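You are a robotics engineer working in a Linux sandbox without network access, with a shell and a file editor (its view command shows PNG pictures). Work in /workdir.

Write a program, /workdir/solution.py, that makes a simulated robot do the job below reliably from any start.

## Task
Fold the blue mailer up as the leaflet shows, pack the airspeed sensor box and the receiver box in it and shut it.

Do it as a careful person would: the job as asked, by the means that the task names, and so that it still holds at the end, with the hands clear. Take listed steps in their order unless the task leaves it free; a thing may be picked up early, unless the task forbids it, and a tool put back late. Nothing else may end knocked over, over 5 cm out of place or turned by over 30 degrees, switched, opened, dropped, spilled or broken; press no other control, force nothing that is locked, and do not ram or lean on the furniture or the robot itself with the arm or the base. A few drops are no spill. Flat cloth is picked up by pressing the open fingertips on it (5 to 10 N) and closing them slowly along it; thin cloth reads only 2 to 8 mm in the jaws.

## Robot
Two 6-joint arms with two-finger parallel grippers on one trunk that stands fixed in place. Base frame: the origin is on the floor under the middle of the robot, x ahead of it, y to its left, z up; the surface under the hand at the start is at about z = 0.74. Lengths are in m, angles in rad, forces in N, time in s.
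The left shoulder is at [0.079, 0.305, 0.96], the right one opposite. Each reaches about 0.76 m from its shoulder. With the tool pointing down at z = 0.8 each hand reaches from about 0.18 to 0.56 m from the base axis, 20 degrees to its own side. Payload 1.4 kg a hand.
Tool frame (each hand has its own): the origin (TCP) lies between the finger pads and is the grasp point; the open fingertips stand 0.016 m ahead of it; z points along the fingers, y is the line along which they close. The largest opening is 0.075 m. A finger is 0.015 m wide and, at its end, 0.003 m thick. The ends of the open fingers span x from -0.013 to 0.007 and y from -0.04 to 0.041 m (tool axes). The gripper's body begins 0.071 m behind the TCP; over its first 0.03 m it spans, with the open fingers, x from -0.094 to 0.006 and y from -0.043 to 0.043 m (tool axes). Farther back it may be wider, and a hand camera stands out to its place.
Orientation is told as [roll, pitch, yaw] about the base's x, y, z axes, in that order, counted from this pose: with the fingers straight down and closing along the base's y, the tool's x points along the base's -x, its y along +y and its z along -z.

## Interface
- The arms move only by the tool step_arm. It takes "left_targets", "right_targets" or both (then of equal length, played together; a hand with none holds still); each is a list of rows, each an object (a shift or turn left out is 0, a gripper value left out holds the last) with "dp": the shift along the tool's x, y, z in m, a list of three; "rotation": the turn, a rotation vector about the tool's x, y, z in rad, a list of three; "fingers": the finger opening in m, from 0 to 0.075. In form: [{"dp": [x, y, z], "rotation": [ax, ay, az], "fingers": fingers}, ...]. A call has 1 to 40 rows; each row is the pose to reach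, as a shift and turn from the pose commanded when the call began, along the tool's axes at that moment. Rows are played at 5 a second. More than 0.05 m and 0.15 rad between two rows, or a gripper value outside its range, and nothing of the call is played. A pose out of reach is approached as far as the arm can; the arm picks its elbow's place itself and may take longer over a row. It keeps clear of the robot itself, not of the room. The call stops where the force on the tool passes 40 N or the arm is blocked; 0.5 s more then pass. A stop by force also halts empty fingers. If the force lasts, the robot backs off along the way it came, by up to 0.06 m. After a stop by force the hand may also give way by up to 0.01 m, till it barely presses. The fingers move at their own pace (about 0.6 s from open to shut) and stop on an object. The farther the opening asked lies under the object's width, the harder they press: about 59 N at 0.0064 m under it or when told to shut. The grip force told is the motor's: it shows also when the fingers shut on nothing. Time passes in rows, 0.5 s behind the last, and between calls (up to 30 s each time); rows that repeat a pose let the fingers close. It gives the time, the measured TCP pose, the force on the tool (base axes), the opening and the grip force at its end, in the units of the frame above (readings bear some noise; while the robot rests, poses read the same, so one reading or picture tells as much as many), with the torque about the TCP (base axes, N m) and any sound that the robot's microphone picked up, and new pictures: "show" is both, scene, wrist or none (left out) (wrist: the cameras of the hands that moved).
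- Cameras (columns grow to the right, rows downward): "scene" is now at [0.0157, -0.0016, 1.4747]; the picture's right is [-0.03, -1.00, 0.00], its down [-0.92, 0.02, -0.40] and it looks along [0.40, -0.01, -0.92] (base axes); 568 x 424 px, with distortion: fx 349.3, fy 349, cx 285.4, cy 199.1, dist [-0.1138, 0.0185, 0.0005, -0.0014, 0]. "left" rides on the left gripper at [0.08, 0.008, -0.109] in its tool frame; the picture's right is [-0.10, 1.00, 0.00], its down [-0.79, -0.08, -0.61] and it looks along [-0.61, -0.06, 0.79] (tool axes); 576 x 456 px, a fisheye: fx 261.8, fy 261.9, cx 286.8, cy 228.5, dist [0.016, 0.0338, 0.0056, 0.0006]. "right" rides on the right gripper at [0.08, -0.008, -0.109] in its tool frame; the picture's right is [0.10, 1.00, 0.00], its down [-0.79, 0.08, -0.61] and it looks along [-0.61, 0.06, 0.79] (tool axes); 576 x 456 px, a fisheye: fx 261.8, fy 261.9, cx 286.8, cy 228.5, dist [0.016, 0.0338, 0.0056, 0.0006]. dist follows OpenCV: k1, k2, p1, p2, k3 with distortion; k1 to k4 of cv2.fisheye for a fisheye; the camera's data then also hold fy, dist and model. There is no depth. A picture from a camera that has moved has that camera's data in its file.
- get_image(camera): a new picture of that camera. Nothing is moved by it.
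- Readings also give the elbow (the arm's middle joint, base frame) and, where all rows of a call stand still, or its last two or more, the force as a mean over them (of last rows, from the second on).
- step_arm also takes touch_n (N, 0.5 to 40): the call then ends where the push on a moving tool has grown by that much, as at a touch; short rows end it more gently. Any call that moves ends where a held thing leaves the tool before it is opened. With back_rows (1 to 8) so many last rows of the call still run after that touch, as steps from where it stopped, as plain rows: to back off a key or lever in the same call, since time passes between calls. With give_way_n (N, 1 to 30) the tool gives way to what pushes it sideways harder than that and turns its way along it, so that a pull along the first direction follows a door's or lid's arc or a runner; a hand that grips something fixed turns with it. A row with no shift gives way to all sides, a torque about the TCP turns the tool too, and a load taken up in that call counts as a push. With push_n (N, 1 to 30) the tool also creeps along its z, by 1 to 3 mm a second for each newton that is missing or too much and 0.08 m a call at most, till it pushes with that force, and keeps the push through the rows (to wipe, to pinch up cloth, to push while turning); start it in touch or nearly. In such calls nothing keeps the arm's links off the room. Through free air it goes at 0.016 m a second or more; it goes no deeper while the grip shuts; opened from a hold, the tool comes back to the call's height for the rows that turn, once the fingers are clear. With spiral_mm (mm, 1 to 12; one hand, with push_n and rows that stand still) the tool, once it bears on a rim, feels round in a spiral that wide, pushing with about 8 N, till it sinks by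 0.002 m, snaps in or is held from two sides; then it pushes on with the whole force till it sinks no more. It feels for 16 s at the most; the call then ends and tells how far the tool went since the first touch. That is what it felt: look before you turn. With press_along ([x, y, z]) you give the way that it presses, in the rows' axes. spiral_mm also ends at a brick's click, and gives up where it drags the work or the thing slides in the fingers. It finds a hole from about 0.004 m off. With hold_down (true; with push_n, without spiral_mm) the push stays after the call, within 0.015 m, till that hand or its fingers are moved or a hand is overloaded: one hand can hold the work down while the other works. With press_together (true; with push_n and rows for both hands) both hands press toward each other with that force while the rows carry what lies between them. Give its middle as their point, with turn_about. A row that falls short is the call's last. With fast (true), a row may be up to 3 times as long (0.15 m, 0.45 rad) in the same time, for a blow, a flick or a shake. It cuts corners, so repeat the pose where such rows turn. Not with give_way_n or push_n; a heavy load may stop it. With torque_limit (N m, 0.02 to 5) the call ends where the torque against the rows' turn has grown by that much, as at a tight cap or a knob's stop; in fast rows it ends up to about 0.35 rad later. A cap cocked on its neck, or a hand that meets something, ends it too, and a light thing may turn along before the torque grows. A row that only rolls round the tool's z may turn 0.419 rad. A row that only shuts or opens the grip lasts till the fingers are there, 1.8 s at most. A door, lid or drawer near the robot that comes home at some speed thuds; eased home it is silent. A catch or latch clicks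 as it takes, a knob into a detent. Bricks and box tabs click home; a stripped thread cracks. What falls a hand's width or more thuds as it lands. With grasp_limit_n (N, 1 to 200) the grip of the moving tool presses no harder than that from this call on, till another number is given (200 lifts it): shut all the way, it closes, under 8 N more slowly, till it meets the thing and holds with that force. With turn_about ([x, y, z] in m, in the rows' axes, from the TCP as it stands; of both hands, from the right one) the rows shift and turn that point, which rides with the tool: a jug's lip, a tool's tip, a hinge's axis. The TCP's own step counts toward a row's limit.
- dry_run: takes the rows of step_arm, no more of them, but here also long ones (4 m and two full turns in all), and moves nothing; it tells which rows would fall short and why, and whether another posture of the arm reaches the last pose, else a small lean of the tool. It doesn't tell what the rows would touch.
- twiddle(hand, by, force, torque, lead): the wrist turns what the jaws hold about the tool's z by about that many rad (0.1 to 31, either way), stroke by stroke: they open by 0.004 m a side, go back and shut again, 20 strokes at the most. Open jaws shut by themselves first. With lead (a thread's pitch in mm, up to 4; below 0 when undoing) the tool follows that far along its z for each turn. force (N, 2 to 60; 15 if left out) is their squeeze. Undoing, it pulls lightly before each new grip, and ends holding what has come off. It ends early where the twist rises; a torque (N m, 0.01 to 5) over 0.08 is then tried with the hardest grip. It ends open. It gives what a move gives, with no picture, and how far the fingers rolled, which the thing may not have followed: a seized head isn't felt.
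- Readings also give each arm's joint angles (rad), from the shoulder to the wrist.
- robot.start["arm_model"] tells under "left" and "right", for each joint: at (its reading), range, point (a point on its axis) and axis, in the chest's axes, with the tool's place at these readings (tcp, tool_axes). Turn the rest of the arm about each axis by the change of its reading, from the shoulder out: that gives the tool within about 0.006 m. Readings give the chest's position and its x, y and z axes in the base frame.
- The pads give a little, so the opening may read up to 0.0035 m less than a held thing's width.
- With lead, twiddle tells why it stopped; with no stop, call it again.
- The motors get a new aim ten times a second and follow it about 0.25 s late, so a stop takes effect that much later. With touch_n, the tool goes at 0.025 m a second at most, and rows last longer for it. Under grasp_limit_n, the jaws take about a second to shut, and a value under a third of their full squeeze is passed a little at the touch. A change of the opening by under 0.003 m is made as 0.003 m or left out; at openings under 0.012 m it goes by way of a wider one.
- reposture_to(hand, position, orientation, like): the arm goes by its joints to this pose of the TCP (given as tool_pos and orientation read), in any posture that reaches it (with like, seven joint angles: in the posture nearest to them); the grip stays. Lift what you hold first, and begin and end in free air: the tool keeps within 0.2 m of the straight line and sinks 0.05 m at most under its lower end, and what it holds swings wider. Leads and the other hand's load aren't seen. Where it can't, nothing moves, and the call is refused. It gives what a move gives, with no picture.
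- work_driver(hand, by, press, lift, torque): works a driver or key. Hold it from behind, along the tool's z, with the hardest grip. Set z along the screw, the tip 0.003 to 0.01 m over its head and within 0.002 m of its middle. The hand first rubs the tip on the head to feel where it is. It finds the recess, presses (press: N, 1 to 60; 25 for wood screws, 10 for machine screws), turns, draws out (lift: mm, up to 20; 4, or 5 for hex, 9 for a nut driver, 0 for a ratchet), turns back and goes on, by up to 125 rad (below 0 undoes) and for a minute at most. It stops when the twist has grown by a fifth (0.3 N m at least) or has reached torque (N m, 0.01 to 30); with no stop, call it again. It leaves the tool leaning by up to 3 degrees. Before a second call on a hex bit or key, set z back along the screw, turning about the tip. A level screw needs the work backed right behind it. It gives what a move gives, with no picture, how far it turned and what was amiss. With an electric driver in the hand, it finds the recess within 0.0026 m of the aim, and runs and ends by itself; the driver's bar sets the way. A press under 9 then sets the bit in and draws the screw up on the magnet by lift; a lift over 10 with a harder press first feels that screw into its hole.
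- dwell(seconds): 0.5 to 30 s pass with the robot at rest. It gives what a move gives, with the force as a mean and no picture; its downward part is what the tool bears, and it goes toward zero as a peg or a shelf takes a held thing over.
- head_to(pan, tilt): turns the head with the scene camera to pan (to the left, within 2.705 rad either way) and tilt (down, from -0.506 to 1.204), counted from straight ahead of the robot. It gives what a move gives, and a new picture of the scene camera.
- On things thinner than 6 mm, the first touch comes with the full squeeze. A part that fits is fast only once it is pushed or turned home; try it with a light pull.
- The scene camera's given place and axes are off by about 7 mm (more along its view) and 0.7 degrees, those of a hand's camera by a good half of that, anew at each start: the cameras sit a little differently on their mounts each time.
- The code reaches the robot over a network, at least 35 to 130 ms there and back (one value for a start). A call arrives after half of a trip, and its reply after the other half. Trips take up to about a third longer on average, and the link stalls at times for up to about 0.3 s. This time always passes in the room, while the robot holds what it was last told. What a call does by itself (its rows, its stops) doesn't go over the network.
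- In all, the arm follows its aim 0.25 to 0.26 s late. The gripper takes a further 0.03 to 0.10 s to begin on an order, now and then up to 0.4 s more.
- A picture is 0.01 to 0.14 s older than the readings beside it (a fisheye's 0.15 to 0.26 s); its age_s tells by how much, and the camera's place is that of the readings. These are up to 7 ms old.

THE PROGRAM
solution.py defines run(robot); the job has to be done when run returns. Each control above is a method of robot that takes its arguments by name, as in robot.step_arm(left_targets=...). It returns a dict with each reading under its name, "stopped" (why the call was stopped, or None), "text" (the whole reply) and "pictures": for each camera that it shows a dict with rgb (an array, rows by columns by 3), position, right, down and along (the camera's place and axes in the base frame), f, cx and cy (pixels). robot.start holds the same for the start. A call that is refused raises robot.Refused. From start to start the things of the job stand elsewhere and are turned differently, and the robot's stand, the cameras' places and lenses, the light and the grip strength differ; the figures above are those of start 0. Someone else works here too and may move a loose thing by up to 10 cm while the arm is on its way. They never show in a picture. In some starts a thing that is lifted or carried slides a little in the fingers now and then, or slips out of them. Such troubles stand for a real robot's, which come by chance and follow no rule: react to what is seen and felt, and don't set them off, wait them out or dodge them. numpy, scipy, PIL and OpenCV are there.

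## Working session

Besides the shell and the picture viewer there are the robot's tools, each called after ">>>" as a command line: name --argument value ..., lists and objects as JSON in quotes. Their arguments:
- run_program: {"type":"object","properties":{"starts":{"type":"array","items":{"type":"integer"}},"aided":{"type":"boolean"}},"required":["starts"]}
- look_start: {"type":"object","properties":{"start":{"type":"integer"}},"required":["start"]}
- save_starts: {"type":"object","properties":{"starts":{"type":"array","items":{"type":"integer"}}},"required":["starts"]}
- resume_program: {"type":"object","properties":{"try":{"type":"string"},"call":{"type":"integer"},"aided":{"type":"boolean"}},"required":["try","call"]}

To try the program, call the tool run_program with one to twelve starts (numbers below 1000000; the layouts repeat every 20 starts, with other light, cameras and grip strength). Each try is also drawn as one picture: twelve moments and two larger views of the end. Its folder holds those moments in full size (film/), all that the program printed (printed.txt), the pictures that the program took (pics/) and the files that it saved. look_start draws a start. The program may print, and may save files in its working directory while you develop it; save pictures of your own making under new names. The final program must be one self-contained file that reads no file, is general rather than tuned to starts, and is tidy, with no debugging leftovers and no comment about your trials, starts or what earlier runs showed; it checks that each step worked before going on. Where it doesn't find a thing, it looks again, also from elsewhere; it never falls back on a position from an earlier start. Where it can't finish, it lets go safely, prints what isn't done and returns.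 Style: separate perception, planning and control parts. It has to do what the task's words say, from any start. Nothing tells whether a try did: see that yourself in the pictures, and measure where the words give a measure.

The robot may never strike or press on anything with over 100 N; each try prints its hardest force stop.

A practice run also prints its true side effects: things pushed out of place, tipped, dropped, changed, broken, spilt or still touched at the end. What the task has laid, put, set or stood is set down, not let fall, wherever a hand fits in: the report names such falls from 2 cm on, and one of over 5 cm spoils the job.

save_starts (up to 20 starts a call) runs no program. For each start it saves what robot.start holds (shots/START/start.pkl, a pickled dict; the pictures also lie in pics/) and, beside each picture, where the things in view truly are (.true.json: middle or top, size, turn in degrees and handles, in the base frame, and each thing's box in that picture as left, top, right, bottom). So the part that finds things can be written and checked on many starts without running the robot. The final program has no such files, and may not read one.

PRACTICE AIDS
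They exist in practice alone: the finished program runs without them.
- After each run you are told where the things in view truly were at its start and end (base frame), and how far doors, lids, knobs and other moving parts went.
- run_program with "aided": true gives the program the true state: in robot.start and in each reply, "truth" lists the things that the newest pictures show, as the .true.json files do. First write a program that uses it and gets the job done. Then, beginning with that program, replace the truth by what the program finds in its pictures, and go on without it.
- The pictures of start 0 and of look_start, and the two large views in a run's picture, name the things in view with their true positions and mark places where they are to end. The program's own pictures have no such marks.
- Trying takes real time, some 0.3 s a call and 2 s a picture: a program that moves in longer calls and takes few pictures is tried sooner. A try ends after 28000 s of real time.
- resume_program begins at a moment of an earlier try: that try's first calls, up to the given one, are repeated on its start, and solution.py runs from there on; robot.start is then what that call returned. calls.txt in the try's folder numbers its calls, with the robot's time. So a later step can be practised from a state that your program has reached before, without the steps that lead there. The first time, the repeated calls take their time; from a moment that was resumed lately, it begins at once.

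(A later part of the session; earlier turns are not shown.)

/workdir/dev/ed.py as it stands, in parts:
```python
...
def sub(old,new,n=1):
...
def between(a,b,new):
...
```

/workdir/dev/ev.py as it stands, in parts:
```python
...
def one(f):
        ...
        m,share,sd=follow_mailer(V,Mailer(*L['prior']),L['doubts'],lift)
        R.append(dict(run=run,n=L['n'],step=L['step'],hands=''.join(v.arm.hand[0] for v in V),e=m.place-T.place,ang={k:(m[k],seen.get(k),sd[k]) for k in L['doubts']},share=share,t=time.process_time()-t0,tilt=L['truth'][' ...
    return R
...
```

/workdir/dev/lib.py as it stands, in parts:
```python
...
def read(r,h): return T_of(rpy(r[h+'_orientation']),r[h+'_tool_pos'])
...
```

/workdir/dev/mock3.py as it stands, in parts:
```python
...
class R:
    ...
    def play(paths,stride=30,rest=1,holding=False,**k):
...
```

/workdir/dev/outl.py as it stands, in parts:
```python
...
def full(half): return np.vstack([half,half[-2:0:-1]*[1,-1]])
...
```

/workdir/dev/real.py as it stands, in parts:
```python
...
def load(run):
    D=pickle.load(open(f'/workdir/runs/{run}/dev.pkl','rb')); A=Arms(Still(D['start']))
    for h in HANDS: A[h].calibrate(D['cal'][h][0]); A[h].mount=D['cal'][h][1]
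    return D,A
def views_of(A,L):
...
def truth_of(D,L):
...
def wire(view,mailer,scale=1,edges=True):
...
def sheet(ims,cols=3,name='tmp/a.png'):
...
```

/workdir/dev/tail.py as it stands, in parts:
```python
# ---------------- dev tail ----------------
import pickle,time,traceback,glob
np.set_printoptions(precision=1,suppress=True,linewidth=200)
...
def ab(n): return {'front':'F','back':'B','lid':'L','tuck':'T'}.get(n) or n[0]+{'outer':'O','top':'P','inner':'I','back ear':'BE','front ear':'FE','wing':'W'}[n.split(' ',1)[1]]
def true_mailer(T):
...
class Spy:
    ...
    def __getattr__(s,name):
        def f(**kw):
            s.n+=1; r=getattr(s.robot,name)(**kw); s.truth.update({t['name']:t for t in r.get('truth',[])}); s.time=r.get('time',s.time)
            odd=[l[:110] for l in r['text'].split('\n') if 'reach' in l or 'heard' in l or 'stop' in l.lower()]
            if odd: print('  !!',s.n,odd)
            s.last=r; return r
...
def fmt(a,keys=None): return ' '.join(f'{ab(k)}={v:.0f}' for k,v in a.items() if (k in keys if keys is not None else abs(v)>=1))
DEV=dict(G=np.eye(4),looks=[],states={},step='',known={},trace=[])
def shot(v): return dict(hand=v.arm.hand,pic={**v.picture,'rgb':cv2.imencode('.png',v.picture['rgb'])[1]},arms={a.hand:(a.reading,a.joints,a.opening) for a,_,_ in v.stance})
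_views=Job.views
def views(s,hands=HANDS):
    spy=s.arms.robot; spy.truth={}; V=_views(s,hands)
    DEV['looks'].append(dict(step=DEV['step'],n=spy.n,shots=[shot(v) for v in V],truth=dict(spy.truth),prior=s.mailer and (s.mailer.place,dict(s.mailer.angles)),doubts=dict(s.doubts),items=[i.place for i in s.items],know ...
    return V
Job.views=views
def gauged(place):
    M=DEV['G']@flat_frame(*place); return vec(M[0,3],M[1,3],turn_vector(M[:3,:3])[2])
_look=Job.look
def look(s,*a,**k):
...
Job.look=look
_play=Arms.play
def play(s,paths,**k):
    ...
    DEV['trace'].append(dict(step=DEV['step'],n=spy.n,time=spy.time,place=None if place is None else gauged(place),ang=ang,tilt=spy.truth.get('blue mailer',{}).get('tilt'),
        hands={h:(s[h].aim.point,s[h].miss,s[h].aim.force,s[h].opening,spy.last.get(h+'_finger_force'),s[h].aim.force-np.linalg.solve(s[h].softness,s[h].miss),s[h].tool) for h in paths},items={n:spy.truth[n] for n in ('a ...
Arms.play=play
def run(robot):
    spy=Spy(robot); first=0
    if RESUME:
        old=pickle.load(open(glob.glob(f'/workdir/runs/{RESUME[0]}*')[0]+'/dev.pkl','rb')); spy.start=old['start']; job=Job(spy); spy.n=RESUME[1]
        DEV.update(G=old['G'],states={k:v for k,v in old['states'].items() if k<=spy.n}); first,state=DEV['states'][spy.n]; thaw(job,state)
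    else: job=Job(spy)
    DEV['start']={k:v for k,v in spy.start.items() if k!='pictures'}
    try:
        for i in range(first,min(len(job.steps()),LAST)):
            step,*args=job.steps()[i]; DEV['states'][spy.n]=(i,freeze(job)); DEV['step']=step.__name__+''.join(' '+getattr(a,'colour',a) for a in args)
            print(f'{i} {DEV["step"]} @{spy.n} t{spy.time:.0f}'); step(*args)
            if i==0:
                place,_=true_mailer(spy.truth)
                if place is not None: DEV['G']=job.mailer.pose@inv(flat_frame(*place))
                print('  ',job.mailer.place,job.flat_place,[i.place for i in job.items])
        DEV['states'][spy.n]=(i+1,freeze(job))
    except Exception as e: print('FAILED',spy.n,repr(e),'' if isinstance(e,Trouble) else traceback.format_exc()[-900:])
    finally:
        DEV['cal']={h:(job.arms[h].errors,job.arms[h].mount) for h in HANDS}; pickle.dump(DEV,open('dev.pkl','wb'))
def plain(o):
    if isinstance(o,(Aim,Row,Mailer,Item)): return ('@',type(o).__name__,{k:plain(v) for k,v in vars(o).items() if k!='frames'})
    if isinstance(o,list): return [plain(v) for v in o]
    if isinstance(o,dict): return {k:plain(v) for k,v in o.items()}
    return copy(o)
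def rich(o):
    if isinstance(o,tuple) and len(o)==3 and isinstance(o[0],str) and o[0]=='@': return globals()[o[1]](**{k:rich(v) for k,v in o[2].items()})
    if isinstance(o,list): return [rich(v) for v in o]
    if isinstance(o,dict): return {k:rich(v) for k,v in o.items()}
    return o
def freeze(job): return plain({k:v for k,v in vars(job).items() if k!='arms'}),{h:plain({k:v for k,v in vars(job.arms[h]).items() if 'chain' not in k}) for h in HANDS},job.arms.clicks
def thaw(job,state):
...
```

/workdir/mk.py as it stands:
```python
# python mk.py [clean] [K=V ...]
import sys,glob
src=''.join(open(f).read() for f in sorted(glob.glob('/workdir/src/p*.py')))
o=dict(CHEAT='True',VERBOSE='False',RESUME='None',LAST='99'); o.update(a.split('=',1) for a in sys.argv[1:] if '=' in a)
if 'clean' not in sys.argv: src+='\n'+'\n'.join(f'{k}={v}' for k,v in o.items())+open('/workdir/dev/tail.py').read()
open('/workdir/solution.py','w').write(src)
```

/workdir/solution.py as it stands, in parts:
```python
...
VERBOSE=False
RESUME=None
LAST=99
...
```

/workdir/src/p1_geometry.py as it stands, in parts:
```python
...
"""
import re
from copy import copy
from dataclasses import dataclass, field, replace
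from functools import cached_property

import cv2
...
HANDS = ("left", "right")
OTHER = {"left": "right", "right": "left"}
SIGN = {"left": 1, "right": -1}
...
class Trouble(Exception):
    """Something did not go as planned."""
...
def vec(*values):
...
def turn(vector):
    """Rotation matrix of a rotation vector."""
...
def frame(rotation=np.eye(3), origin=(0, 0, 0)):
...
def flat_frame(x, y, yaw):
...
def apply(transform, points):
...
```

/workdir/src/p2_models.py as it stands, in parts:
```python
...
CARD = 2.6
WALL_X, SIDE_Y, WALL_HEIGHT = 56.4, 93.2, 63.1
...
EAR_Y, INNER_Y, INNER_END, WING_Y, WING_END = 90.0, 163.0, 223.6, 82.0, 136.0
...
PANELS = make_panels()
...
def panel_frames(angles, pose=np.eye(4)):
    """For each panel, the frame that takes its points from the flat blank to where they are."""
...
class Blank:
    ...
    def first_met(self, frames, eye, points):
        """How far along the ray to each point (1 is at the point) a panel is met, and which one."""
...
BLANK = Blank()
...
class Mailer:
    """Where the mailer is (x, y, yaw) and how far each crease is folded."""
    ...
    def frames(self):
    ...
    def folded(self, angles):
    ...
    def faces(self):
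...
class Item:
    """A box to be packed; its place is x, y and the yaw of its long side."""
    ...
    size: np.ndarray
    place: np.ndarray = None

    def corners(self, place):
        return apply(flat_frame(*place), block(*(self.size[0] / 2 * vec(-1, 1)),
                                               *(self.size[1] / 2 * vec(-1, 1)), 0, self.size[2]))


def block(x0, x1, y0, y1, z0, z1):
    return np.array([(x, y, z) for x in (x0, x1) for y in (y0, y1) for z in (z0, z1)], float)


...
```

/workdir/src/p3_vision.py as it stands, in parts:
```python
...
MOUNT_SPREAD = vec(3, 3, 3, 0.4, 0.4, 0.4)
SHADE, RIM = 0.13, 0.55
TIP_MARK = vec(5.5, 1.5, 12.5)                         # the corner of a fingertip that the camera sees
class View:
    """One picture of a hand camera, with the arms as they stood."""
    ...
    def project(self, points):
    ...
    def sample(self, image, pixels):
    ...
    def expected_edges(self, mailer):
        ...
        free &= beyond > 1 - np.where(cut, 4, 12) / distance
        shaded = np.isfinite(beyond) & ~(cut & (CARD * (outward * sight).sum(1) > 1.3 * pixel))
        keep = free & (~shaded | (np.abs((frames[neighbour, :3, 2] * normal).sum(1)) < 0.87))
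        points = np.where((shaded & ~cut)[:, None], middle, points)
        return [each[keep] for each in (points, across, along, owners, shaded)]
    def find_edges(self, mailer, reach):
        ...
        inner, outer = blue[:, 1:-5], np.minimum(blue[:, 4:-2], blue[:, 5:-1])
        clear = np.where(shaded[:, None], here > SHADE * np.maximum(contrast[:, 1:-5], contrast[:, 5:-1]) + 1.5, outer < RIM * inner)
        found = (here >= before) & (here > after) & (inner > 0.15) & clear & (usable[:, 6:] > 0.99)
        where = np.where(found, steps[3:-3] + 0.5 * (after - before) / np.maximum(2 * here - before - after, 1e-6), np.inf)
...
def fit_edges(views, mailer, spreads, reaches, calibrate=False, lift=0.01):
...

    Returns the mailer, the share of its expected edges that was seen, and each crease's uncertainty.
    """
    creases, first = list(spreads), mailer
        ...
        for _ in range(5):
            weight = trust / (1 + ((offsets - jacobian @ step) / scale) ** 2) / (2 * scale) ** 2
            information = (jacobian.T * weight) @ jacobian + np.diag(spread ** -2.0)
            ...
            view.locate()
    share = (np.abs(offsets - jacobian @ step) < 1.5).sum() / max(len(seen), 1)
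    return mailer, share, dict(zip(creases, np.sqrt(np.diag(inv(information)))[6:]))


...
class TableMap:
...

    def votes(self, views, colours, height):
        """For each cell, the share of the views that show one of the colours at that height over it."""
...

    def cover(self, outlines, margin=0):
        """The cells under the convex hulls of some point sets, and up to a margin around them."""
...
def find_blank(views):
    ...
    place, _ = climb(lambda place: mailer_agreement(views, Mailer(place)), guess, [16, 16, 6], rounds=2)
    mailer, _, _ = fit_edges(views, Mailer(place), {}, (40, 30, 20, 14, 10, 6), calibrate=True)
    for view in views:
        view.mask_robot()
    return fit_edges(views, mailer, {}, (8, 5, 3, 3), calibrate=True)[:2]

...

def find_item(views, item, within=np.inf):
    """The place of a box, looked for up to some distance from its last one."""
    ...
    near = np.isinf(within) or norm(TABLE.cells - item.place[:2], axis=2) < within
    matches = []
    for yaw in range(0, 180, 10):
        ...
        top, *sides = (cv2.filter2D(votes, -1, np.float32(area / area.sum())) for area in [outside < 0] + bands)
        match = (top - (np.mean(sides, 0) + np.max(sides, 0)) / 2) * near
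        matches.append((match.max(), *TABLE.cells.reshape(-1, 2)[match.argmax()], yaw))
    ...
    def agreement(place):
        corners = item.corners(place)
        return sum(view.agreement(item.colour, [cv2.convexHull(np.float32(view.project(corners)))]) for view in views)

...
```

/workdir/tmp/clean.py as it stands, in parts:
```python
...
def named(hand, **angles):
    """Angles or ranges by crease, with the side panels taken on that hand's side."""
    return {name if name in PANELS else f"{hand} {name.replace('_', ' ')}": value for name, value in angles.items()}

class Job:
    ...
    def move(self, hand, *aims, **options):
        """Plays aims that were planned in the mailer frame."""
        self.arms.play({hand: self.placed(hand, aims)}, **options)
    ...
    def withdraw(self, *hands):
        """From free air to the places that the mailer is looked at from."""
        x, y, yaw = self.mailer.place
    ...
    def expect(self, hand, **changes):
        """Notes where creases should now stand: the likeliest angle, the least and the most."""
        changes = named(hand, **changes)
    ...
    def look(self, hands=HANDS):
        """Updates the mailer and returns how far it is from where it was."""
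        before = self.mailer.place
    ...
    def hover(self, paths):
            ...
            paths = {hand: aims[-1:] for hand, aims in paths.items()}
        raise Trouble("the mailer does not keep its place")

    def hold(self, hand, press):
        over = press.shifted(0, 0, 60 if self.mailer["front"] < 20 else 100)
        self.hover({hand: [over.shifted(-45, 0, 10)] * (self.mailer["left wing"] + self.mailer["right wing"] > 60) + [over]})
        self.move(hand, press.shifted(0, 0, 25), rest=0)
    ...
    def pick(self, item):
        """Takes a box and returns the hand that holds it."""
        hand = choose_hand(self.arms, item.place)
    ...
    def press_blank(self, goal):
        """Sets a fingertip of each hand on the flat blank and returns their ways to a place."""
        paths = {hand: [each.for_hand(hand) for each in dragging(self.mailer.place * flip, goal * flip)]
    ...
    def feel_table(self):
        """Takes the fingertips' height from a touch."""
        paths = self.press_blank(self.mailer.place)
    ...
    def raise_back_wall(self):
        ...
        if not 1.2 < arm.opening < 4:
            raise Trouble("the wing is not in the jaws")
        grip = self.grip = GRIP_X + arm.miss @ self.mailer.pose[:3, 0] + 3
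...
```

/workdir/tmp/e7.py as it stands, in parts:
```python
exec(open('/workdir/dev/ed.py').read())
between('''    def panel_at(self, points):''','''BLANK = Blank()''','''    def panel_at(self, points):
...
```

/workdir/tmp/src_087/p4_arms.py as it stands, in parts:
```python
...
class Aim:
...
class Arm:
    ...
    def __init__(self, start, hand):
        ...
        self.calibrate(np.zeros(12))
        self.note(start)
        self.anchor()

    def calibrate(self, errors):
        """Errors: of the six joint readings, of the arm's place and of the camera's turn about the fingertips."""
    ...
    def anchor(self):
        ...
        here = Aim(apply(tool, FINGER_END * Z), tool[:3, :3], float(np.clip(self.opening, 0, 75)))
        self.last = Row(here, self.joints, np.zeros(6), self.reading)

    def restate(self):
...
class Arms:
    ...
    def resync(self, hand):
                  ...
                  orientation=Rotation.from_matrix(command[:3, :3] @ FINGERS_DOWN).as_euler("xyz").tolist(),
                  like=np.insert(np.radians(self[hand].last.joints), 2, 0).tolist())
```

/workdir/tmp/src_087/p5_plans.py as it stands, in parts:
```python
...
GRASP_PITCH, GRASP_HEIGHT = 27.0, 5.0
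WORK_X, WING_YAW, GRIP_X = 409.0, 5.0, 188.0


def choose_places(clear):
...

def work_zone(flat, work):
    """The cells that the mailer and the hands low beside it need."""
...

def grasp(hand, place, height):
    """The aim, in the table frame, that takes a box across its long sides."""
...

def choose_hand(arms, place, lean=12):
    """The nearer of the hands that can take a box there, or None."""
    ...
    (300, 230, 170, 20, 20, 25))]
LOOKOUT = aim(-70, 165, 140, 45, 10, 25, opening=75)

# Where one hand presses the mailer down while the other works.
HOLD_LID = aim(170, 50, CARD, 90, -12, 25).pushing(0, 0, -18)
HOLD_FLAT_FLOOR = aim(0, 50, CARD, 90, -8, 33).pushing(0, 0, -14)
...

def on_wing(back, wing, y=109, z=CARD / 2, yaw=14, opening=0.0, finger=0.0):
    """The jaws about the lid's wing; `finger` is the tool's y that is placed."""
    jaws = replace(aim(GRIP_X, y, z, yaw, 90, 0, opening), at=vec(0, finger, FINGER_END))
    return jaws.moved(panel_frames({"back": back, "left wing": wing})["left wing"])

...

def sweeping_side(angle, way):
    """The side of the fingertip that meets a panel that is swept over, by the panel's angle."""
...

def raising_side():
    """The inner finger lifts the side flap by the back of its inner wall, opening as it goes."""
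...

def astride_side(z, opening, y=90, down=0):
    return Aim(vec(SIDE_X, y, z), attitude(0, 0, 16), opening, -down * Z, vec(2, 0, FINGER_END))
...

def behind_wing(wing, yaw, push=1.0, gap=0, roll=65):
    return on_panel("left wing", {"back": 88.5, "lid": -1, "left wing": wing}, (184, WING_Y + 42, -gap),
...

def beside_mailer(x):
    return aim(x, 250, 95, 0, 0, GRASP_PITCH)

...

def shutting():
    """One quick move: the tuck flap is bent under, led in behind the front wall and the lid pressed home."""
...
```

```bash
cd /workdir && cat > tmp/e8.py <<'E'
exec(open('/workdir/dev/ed.py').read())
sub('''        shaded = np.isfinite(beyond) & ~(cut & (CARD * (outward * sight).sum(1) > 1.3 * pixel))
        keep = free & (~shaded | (np.abs((frames[neighbour, :3, 2] * normal).sum(1)) < 0.87))
''','''        shaded = np.isfinite(beyond) & ~(cut & (CARD * (outward * sight).sum(1) > 0.8 * pixel))
        stands_out = (np.abs((frames[neighbour, :3, 2] * normal).sum(1)) < 0.87) & (beyond > 1 + 2 / distance)
        keep = free & (~shaded | stands_out)
''')
sub("/ (2 * scale) ** 2","/ (WT * scale) ** 2")
sub("SHADE, RIM = 0.13, 0.55","SHADE, RIM, WT = 0.13, 0.55, 2")
E
python tmp/e8.py; for o in "WT=2" "WT=5" "JOINT_PLAY=JOINT_PLAY*.05"; do echo $o; python dev/ev.py 086,087 'back_wall|front_wall|ears|pry_side|wing right' "$o" | cut -c1-130; done
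```

```text
WT=2
raise_back_wall r  n 7 t0.1 sh0.85/0.83 [-1.6  0.6 -0.1] [0.8 0.6 0.3] 
raise_back_wall l  n 7 t0.0 sh0.90/0.89 [ 0.9 -2.   0.1] [0.8 0.3 0.1] 
fold_back_wall  r  n 7 t0.1 sh0.84/0.81 [-1.7 -2.2 -0.1] [0.6 0.8 0.1] 
fold_back_wall  lr n 7 t0.3 sh0.71/0.70 [-2.4 -0.1 -0.1] [0.6 0.6 0.2] B-1~0.6 lW+1~0.4
fold_front_wall l  n 7 t0.1 sh0.71/0.64 [-0.1 -1.4 -0.4] [2.  1.7 0.2] 
fold_front_wall lr n 7 t0.3 sh0.77/0.76 [-2.1 -0.1 -0.1] [0.6 0.6 0.2] F-1~0.2 B+0~0.7
fold_ears right l  n 7 t0.1 sh0.69/0.66 [-2.4 -1.8 -0.1] [1.1 1.1 0.1] 
fold_ears right lr n 7 t0.9 sh0.81/0.71 [-3.1  0.4 -0. ] [0.3 0.4 0.1] B-1~0.6 F+1~1.7 rBE-1~0.4 rFE-2~2.0
fold_ears left  r  n 7 t0.1 sh0.79/0.73 [-0.9  1.2 -0. ] [1.2 1.  0.3] 
fold_ears left  lr n 7 t0.5 sh0.70/0.66 [-3.4  0.7 -0.1] [0.5 0.9 0.2] B+0~0.2 F+0~0.2 lBE-1~0.4 lFE-1~1.9
pry_side left   l  n 7 t0.1 sh0.78/0.72 [-1.8 -0.1 -0.2] [0.5 0.5 0.2] 
pry_side left   lr n 7 t0.2 sh0.73/0.70 [-3.3  1.  -0.5] [0.7 0.6 0.2] lI-5~1.4 lP+5~1.0
pry_side right  l  n 7 t0.1 sh0.51/0.49 [-2.6 -2.2 -0.2] [0.9 1.1 0.2] 
pry_side right  r  n 7 t0.1 sh0.73/0.68 [-2.6 -1.2 -0.2] [0.6 0.7 0.1] 
pry_side right  lr n 7 t0.2 sh0.60/0.53 [-5.   0.1  0.5] [0.8 0.4 0.2] rI-3~3.3 rP+3~2.6
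fold_wing right l  n 5 t0.1 sh0.56/0.54 [-0.6 -0.8  0. ] [0.9 0.8 0.2] 
fold_wing right lr n 5 t0.4 sh0.64/0.60 [-1.1  0.2 -0. ] [0.3 0.2 0.2] rW-4~1.7 L-0~0.2
WT=5
raise_back_wall r  n 7 t0.1 sh0.83/0.79 [-1.9  1.  -0.1] [1.2 0.7 0.4] 
raise_back_wall l  n 7 t0.0 sh0.90/0.89 [ 0.9 -1.6  0.1] [0.8 0.6 0.1] 
fold_back_wall  r  n 7 t0.1 sh0.84/0.81 [-1.7 -2.2 -0.1] [0.6 0.8 0.1] 
fold_back_wall  lr n 7 t0.3 sh0.71/0.70 [-1.9 -0.3 -0.1] [0.5 0.4 0.2] B-1~0.6 lW+1~0.3
fold_front_wall l  n 7 t0.1 sh0.62/0.37 [-0.9 -2.  -0.2] [1.2 1.7 0.2] 
fold_front_wall lr n 7 t0.3 sh0.76/0.74 [-0.7 -0.3 -0.1] [0.5 0.4 0.2] F-1~0.2 B+0~0.7
fold_ears right l  n 7 t0.1 sh0.53/0.40 [-2.3 -2.3  0. ] [0.9 0.8 0.2] 
fold_ears right lr n 7 t1.1 sh0.82/0.79 [-1.9  0.5  0. ] [0.3 0.4 0.1] B-0~0.6 F-0~0.5 rBE-1~0.5 rFE-3~1.3
fold_ears left  r  n 7 t0.1 sh0.75/0.63 [-1.   1.6 -0.2] [1.1 0.6 0.4] 
fold_ears left  lr n 7 t0.5 sh0.67/0.64 [-4.4 -0.4 -0.4] [0.2 0.8 0.2] B-0~0.9 F+0~0.3 lBE-1~0.5 lFE-0~2.2
pry_side left   l  n 7 t0.1 sh0.70/0.65 [-1.9  0.3 -0.3] [0.5 0.4 0.2] 
pry_side left   lr n 7 t0.2 sh0.65/0.50 [-4.2 -0.4 -0.7] [0.5 0.7 0.2] lI-2~0.6 lP+2~0.5
pry_side right  l  n 7 t0.1 sh0.44/0.27 [-2.4 -2.3 -0.6] [0.7 1.1 0.5] 
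pry_side right  r  n 7 t0.1 sh0.72/0.67 [-2.3 -1.4 -0.1] [0.6 0.7 0.1] 
pry_side right  lr n 7 t0.2 sh0.56/0.53 [-4.7  0.4  0.5] [0.7 0.7 0.2] rI+1~3.3 rP-2~2.6
fold_wing right l  n 5 t0.1 sh0.52/0.37 [-0.4 -1.2  0.2] [1.  0.5 0.3] 
fold_wing right lr n 5 t0.4 sh0.65/0.59 [-0.8  0.3  0. ] [0.2 0.4 0.2] rW-3~1.4 L+0~0.3
JOINT_PLAY=JOINT_PLAY*.05
raise_back_wall r  n 7 t0.1 sh0.81/0.70 [-1.5  2.8 -0.2] [1.2 1.6 0.5] 
raise_back_wall l  n 7 t0.0 sh0.89/0.87 [ 0.8 -1.3  0.1] [0.9 1.2 0.1] 
fold_back_wall  r  n 7 t0.1 sh0.84/0.81 [-1.6 -2.  -0.1] [0.6 0.8 0.1] 
fold_back_wall  lr n 7 t0.3 sh0.70/0.49 [-1.6 -0.8 -0.2] [0.4 1.  0.2] B-2~1.8 lW+2~3.1
fold_front_wall l  n 7 t0.1 sh0.67/0.41 [-0.4 -5.3 -0.3] [1.2 2.  0.2] 
fold_front_wall lr n 7 t0.3 sh0.72/0.43 [-0.2 -0.9 -0.2] [0.7 0.6 0.3] F-1~0.5 B-0~0.8
fold_ears right l  n 7 t0.1 sh0.48/0.38 [-1.5 -3.4  0.1] [0.6 0.5 0.3] 
fold_ears right lr n 7 t1.0 sh0.80/0.45 [-1.   0.3 -0.1] [0.5 0.8 0.2] B-0~0.8 F-1~2.8 rBE-1~0.7 rFE-4~2.8
fold_ears left  r  n 7 t0.1 sh0.77/0.63 [-0.4  2.7 -0.2] [0.6 0.8 0.4] 
fold_ears left  lr n 7 t0.6 sh0.49/0.36 [-3.8 -1.1 -1.2] [1.  1.5 0.4] B-1~1.3 F-1~3.5 lBE-2~1.2 lFE+1~3.6
pry_side left   l  n 7 t0.1 sh0.73/0.67 [-1.5  0.3 -0.2] [0.9 0.4 0.3] 
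pry_side left   lr n 7 t0.2 sh0.57/0.40 [-4.4 -0.1 -1.2] [0.4 0.7 0.2] lI-2~2.8 lP+2~1.2
pry_side right  l  n 7 t0.1 sh0.41/0.22 [-1.3 -2.6 -0.9] [0.5 1.5 0.8] 
pry_side right  r  n 7 t0.1 sh0.72/0.67 [-2.  -1.5 -0.1] [0.6 0.7 0.1] 
pry_side right  lr n 7 t0.2 sh0.47/0.44 [-4.2  0.9  0.9] [0.5 1.1 0.3] rI-3~4.3 rP-1~2.5
fold_wing right l  n 5 t0.1 sh0.47/0.40 [ 0.3 -2.8  0.3] [0.4 0.9 0.2] 
fold_wing right lr n 5 t0.5 sh0.65/0.41 [-0.  -0.1 -0.1] [0.8 0.9 0.2] rW-3~0.1 L-0~0.7
086_start11 120 fold_front_wall l [ -0.3 -10.   -0.6]  sh0.41 
087_start17 220 pry_side right lr [-4.8  0.7  1. ] rI=5/15~7 sh0.45 
087_start17 273 fold_wing right lr [ 1.5 -1.6 -0.3] rW=40/53~2 sh0.41 
```

```bash
cd /workdir && python - <<'E'
exec(open('/workdir/dev/ed.py').read())
sub("/ (WT * scale) ** 2","/ (3 * scale) ** 2")
sub("SHADE, RIM, WT = 0.13, 0.55, 2","SHADE, RIM = 0.13, 0.55")
E
cat > tmp/z.py <<'E'
import os; os.environ['OMP_NUM_THREADS']='1'; os.environ['OPENBLAS_NUM_THREADS']='1'
exec(open('/workdir/dev/real.py').read()); cv2.setNumThreads(1)
from multiprocessing import Pool
np.set_printoptions(precision=0)
def one(run):
    D,A=load(run); prev=None; out=[]; rng=np.random.default_rng(0)
    for L in D['looks']:
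        if 'result' not in L or truth_of(D,L)[0] is None: continue
        if L['doubts'] and prev and not re.search('tilt|back_wall|pry',L['step']):
            T,seen=truth_of(D,prev); d={k:(-3 if k!='front' or 'front_wall' in L['step'] else 55,v[1]) if v[0]<30 else v for k,v in L['doubts'].items()}
            m,share,sd=follow_mailer(views_of(A,prev),Mailer(T.place+[5,3,1],L['prior'][1]),d,.2)
            bad=' '.join(f'{ab(k)}={m[k]:.0f}/{T[k]:.0f}~{sd[k]:.0f}' for k in d if abs(m[k]-T[k])>7)
            if bad or norm((m.place-T.place)*[1,1,2])>6: out.append(f"{run} undone {L['step']} {m.place-T.place} {bad} sh{share:.2f}")
        if len(L['shots'])==2 and 'pry' not in L['step'] and L['step']!='fold_ears left': prev=L
        if L['step'] not in('tilt_floor','raise_back_wall') and not L['truth']['blue mailer']['tilt']:
            T,_=truth_of(D,L); a=rng.uniform(0,6.3); off=vec(90*np.cos(a),90*np.sin(a),rng.uniform(-15,15))
            m,share,sd=follow_mailer(views_of(A,L),Mailer(T.place+off,T.angles),{},.2)
            if norm((m.place-T.place)*[1,1,2])>8: out.append(f"{run} moved {L['step']} {len(L['shots'])} {off} {m.place-T.place} sh{share:.2f}")
    return out
with Pool(2) as P: print('\n'.join(sum(P.map(one,'086_start14 086_start5 087_start15 087_start8'.split()),[])))
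E
time python tmp/z.py
```

```text
086_start14 moved pry_wing 1 [-70. -57.   7.] [-12. -70.  29.] sh0.08
086_start14 moved pry_wing 2 [-86. -25.  13.] [-16. -40.  11.] sh0.08
086_start14 undone fold_ears left [-2.  1.  0.] lFE=98/-1~7 sh0.68
086_start14 undone roll_side left [-1.  1. -0.] lP=73/0~11 lI=101/-0~9 F=87/76~3 lBE=89/-2~5 lFE=91/-1~7 sh0.56
086_start5 moved pry_wing 1 [-86. -25.  13.] [-13. -72.  29.] sh0.08
086_start5 moved pry_wing 2 [ 37. -82. -15.] [ 68. -76. -13.] sh0.02
086_start5 undone roll_side left [-3.  0.  0.] lBE=87/-1~5 lFE=97/-7~5 sh0.62
086_start5 moved fold_wing right 1 [-70.  56.  12.] [-70.  57.  10.] sh0.02
087_start15 moved pry_wing 1 [-70. -57.   7.] [ -6. -77.  33.] sh0.17
087_start15 moved pry_wing 2 [-86. -25.  13.] [-18. -60.  17.] sh0.08
087_start15 undone fold_ears left [-2.  1. -0.] lFE=95/-6~7 sh0.65
087_start15 undone roll_side left [-2.  1. -0.] lP=74/0~12 lI=99/-0~10 F=86/78~2 lBE=88/-1~5 lFE=90/-6~7 sh0.56
087_start8 undone roll_side left [-2. -1. -0.] lP=61/0~15 lBE=88/-1~5 lFE=91/-1~5 sh0.60
real	0m28.992s
user	0m55.272s
sys	0m0.319s
```

```bash
cd /workdir && cat > tmp/z.py <<'E'
exec(open('/workdir/dev/real.py').read())
D,A=load('087_start15'); L=[L for L in D['looks'] if L['step']=='fold_ears right'][-1]; T=truth_of(D,L)[0]; V=views_of(A,L)
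T=fit_edges(V,T,{},(8,5,3))[0]
print([apply(inv(T.pose),v.eye) for v in V])
print([(a,round(likeness(V,T.folded({'left front ear':a})))) for a in range(-6,110,8)])
ims=[]
for a in (-6,95):
  for v in V:
    m=T.folded({'left front ear':a}); c=v.project(apply(m.pose,(-30,90,30))).astype(int); im=wire(v,m,2.5); x,y=(2.5*c).astype(int); ims.append(im[max(y-200,0):][:400,max(x-220,0):][:,:440])
sheet(ims,4)
E
python tmp/z.py
```

```text
[array([-141.4,  270.5,  219. ]), array([-142.9, -267.9,  220.8])]
[(-6, 736), (2, 718), (10, 711), (18, 701), (26, 700), (34, 695), (42, 697), (50, 698), (58, 699), (66, 701), (74, 701), (82, 701), (90, 706), (98, 712), (106, 712)]
```

View /workdir/tmp/a.png

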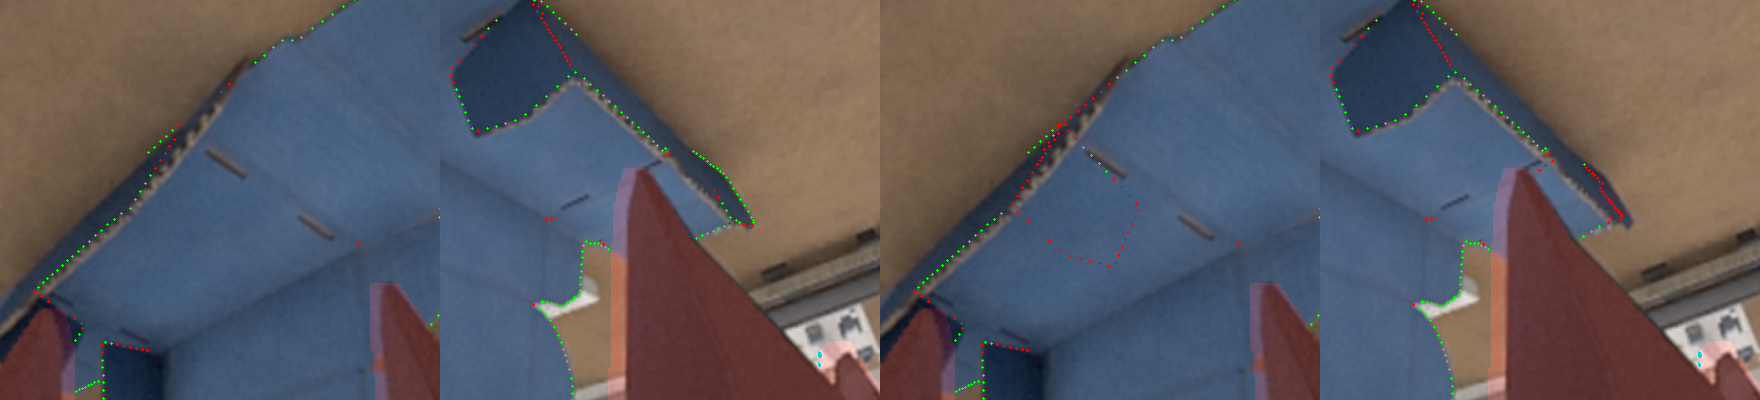

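```bash
cd /workdir && cat > tmp/e9.py <<'E'
exec(open('/workdir/dev/ed.py').read())
sub('''import re
from copy import copy
''','''import re
from collections import Counter
from contextlib import suppress
from copy import copy
''')
sub('''    place: np.ndarray = None

    def corners(self, place):
        return apply(flat_frame(*place), block(*(self.size[0] / 2 * vec(-1, 1)),
                                               *(self.size[1] / 2 * vec(-1, 1)), 0, self.size[2]))
''','''    place: np.ndarray = None
    packed: bool = False

    def __str__(self):
        return self.name

    def corners(self, place, base=0.0, margin=0.0):
        x, y = self.size[:2] / 2 + margin
        return apply(flat_frame(*place), block(-x, x, -y, y, base, base + self.size[2]))
''')
# ---- vision
sub('''SHADE, RIM = 0.13, 0.55
''','')
sub('''        clear = np.where(shaded[:, None], here > SHADE * np.maximum(contrast[:, 1:-5], contrast[:, 5:-1]) + 1.5, outer < RIM * inner)
''','''        stronger = np.maximum(contrast[:, 1:-5], contrast[:, 5:-1])
        clear = np.where(shaded[:, None], here > 0.13 * stronger + 1.5, outer < 0.55 * inner)
''')
sub('''    Returns the mailer, the share of its expected edges that was seen, and each crease's uncertainty.
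''','''    Returns the mailer and the share of its expected edges that was seen.
''')
sub('''    share = (np.abs(offsets - jacobian @ step) < 1.5).sum() / max(len(seen), 1)
    return mailer, share, dict(zip(creases, np.sqrt(np.diag(inv(information)))[6:]))
''','''    return mailer, (np.abs(offsets - jacobian @ step) < 1.5).sum() / max(len(seen), 1)
''')
sub("mailer, _, _ = fit_edges(views, Mailer(place), {}, (40","mailer, _ = fit_edges(views, Mailer(place), {}, (40")
sub("calibrate=True)[:2]","calibrate=True)")
between('''    def votes(self, views, colours, height):''','''    def cover(self''','''    def votes(self, views, colours, height, mailer=None):
        """For each cell, the share of the views that show one of the colours at that height over it.

        A view has no vote where the robot or the mailer is in the way.
        """
        points = np.dstack([self.cells, np.full(self.cells.shape[:2], height)])
        total, count = 0, 0.02
        for view in views:
            pixels = view.project(points)
            weight = view.sample(view.usable, pixels) * ((view.eye[2] - height) / norm(view.eye - points, axis=2)) ** 2
            if mailer:
                along, _ = BLANK.first_met(np.array(list(mailer.frames.values())), view.eye, points.reshape(-1, 3))
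                weight *= along.reshape(weight.shape) > 1
            total += weight * view.sample(np.minimum(sum(view.share(colour) for colour in colours), 1), pixels)
            count += weight
        return total / count

    def around(self, place, radius):
        return norm(self.cells - place[:2], axis=2) < radius

''')
between('''def find_item(''','''    matches = []''','''def search_mailer(views, mailer, ranges, lift):
    """The same for a mailer that may be far from its last place."""
    shapes = [mailer] + [mailer.folded({name: angle}) for name in ("back", "lid") if name in ranges
                         for angle in np.linspace(*ranges[name], 4)]
    guesses = [Mailer(mailer.place + (x, y, yaw), shape.angles) for shape in shapes
               for x in range(-120, 121, 40) for y in range(-120, 121, 40) for yaw in (-45, -20, 0, 20, 45)]
    guesses.sort(key=lambda guess: -mailer_agreement(views, guess))
    return max((follow_mailer(views, guess, ranges, lift) for guess in guesses[:3]), key=lambda fit: likeness(views, fit[0]))


def has_left(views, item):
    """Whether bare table shows where a box was."""
    grid = np.dstack(np.meshgrid(*[np.linspace(-0.4, 0.4, 9) * size for size in item.size[:2]], item.size[2])).reshape(-1, 3)
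    points, box, table = apply(flat_frame(*item.place), grid), 0, 0
    for view in views:
        pixels = view.project(points)
        box += view.sample(view.share(item.colour) * view.usable, pixels).sum()
        table += view.sample(view.share("brown") * view.usable, pixels).sum()
    return table > 10 + 0.15 * box


def find_item(views, item, area=True, base=0.0, mailer=None):
    """The place of a box whose middle is in an area and whose foot is at the height `base`."""
    votes = TABLE.votes(views, [item.colour], base + item.size[2], mailer).astype(np.float32)
    grid = np.dstack(np.meshgrid(*[TABLE.STEP * np.arange(-16, 17)] * 2, indexing="ij"))
''')
sub("/ 2) * near","/ 2) * area")
sub('''        corners = item.corners(place)
''','''        corners = item.corners(place, base)
''')
# ---- control
sub('''        self.note(start)
        self.anchor()
''','''        self.note(start)
        self.anchor()
        self.adrift = False               # whether the robot's command may differ from the last row
''')
sub('''        self.last = Row(here, self.joints, np.zeros(6), self.reading)
''','''        self.last, self.adrift = Row(here, self.joints, np.zeros(6), self.reading), True
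''')
sub('''                  like=np.insert(np.radians(self[hand].last.joints), 2, 0).tolist())
''','''                  like=np.insert(np.radians(self[hand].last.joints), 2, 0).tolist())
        self[hand].adrift = False
''')
# ---- plans
between('''def work_zone(''','''def grasp(''','''def flat_zone(place):
    """The cells that the flat blank and the hand at its wing need."""
    return TABLE.cover([apply(flat_frame(*place), block(*bounds, 0, 0))
                        for bounds in ((-130, 298, -152, 152), (140, 250, 0, 215), (-70, 70, -238, 238))])


def work_zone(place):
    """The cells that the mailer and the hands low beside it need while it is folded."""
    return TABLE.cover([apply(flat_frame(*place), block(*bounds, 0, 0))
                        for bounds in ((-150, 90, -238, 238), (-70, 60, -310, 310))])


''')
sub('''LOOKOUT = aim(-70, 165, 140, 45, 10, 25, opening=75)
''','''LOOKOUT = aim(-70, 165, 140, 45, 10, 25, opening=75)
OTHER_LOOKOUTS = [aim(*pose, opening=75) for pose in (
    (-75, 110, 165, 15, 0, 15), (-20, 270, 170, 20, 10, 15), (70, 280, 150, 0, 10, 20), (-60, 250, 190, 60, 10, 25))]
''')
sub('''def on_wing(back, wing, y=109, z=CARD / 2, yaw=14, opening=0.0, finger=0.0):''','''def on_wing(back, wing, y=109, z=CARD / 2, yaw=14, opening=0.0, finger=0.0, lid=0.0):''')
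sub('''panel_frames({"back": back, "left wing": wing})["left wing"])''','''panel_frames({"back": back, "lid": lid, "left wing": wing})["left wing"])''')
sub('''def sweeping_side(''','''def astride_front_wall(front):
    """The jaws about the front wall, from above."""
    return on_panel("front", {"front": front}, (-WALL_X - 42, 20, CARD / 2), 0, (90, front - 90, 22), FINGER_END * Z)


def sweeping_side(''')
between('''def raising_side():''','''def astride_side(''','''def under_side(outer, top, inner):
    """The inner finger lifts the side flap by the back of its inner wall, opening as it goes."""
    x, roll, pitch, opening = (np.interp(outer, (20, 42, 64, 84), values) for values in (
        (0, 0.37 * SIDE_X, 0.73 * SIDE_X, SIDE_X), (52, 56, 58, 58), (15, 20, 22, 22), (0, 0, 30, 70)))
    return on_panel("left inner", side_angles(outer, top, inner), (x, INNER_Y + 42, -1),
                    0.7, (0, roll, pitch), (2, -opening / 2 - 1, FINGER_END), opening)


def round_side(outer, top, inner, height):
    """The inner finger rolls the inner wall over while the outer one backs the outer wall."""
    angles = side_angles(outer, top, inner)
    finger = on_panel("left inner", angles, (SIDE_X, INNER_Y + 42, -0.5), 0, (), Z)
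    _, out, up = on_panel("left outer", angles, (0, SIDE_Y + height, 0), 0, (), Z).point - finger.point
    opening = np.hypot(out, up)
    return Aim(finger.point, attitude(0, np.degrees(np.arctan2(-up, out)), 19), opening,
               vec(0, -1, -1 - (inner > 80)), vec(2, -opening / 2, FINGER_END))


def raising_side(outer):
    return [under_side(*angles) for angles in ((42, 8, 20), (64, 9, 22), (84, 10, 24)) if angles[0] > outer]


def rolling_side(bend):
    return [round_side(87, top, inner, height) for top, inner, height in (
        (16, 48, 44), (18, 72, 40), (18, 95, 36), (20, 115, 32), (22, 128, 30)) if top + inner > bend]


''')
between('''def behind_wing(''','''def beside_mailer(''','''def behind_wing(wing, push=1.0, gap=0, roll=65):
    """The fingertip behind the standing lid's wing; pushed back, the lid leans as far as it can."""
    yaw = np.interp(wing, (20, 45, 70, 92, 115, 135, 152), (0, -2, -7, -15, -24, -30, -34))
    lever, lid = np.interp(wing, (20, 70), (42, 35)), np.interp(wing, (80, 115), (-1, -5))
    return on_panel("left wing", {"back": 88.5, "lid": lid, "left wing": wing}, (184, WING_Y + lever, -gap),
                    push * max(crease_force(wing, 100, lever), 1.2), (yaw, roll, 5), sweeping_side(wing, 1))


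def folding_wing(wing):
    """Aims to the back of the wing, then round to well past square, and back out."""
    start = behind_wing(wing, 0, gap=16, roll=55)
    fold = [behind_wing(angle) for angle in (20, 45, 70, 92, 115, 135, 152, 167) if angle > wing + 5]
    leave = [behind_wing(*values) for values in ((135, 0.5), (105, 0.2), (80, 0))]
    return [aim(10, 170, 140, 10, 55, 5), start.shifted(0, 28, 15), start], fold, leave + [aim(-10, 150, 130, 0, 60, 5)]


''')
between('''def shutting():''',None,'''def shutting(first_lid, first_tuck):
    """One quick move: the tuck flap is bent under, led in behind the front wall and the lid pressed home."""
    start = astride_lid(first_lid + 1, first_tuck, 50, 0, -8 - first_lid, 60, gap=8)
    bend = [astride_lid(first_lid + lid, tuck, 50, down, roll - first_lid, opening) for lid, tuck, down, roll, opening in (
        (1, 55, 0, 0, 60), (4, 75, 1.5, 4, 60), (8, 97, 2.5, 8, 60), (12, 120, 2.5, 14, 56)) if tuck > first_tuck]
    lead = [astride_lid(lid, 124, lever, down) for lid, lever, down in (
        (15, 48, 2.5), (30, 47, 2), (45, 46, 2), (57, 45, 2), (65, 45, 2)) if lid > first_lid + 12]
    press = [on_lid(*values) for values in (
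        (67, -25, 46, 2), (70, -10, 52, 2), (78, 5, 52, 2), (88, 10, 40, 3), (90, 10, 40, 6))]
    return [aim(-50, 90, 245, 90, -20, 35, 60), start.shifted(-10, 10, 20), start], bend + lead + press
''')
E
python tmp/e9.py && cat > src/p6_job.py <<'E'


# ----------------------------------------------------------------------------------------
# The job: moves that the steps are made of
# ----------------------------------------------------------------------------------------

def named(hand, **angles):
    """Angles or ranges by crease, with the side panels taken on that hand's side."""
    return {name if name in PANELS else f"{hand} {name.replace('_', ' ')}": value for name, value in angles.items()}


class Bench:
    """Keeps track of the mailer and the boxes, and moves the hands among them."""

    def __init__(self, robot):
        self.arms = Arms(robot)
        self.items = [Item("airspeed sensor box", "white", vec(76, 48, 19)), Item("receiver box", "yellow", vec(64, 42, 18))]
        self.mailer = self.clear = None
        self.holder = None      # the hand that presses the mailer down, while one does
        self.grip = None        # where the wing is pinched, while it is
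        self.doubts = {}        # creases that may have moved since the last look, and their ranges

    # Moving

    def placed(self, hand, aims):
        return [each.for_hand(hand).moved(self.mailer.pose) for each in aims]

    def move(self, hand, *aims, **options):
        """Plays aims that were planned in the mailer frame."""
        self.arms.play({hand: self.placed(hand, aims)}, **options)

    def lift(self, hand, height):
        here = self.arms[hand].aim
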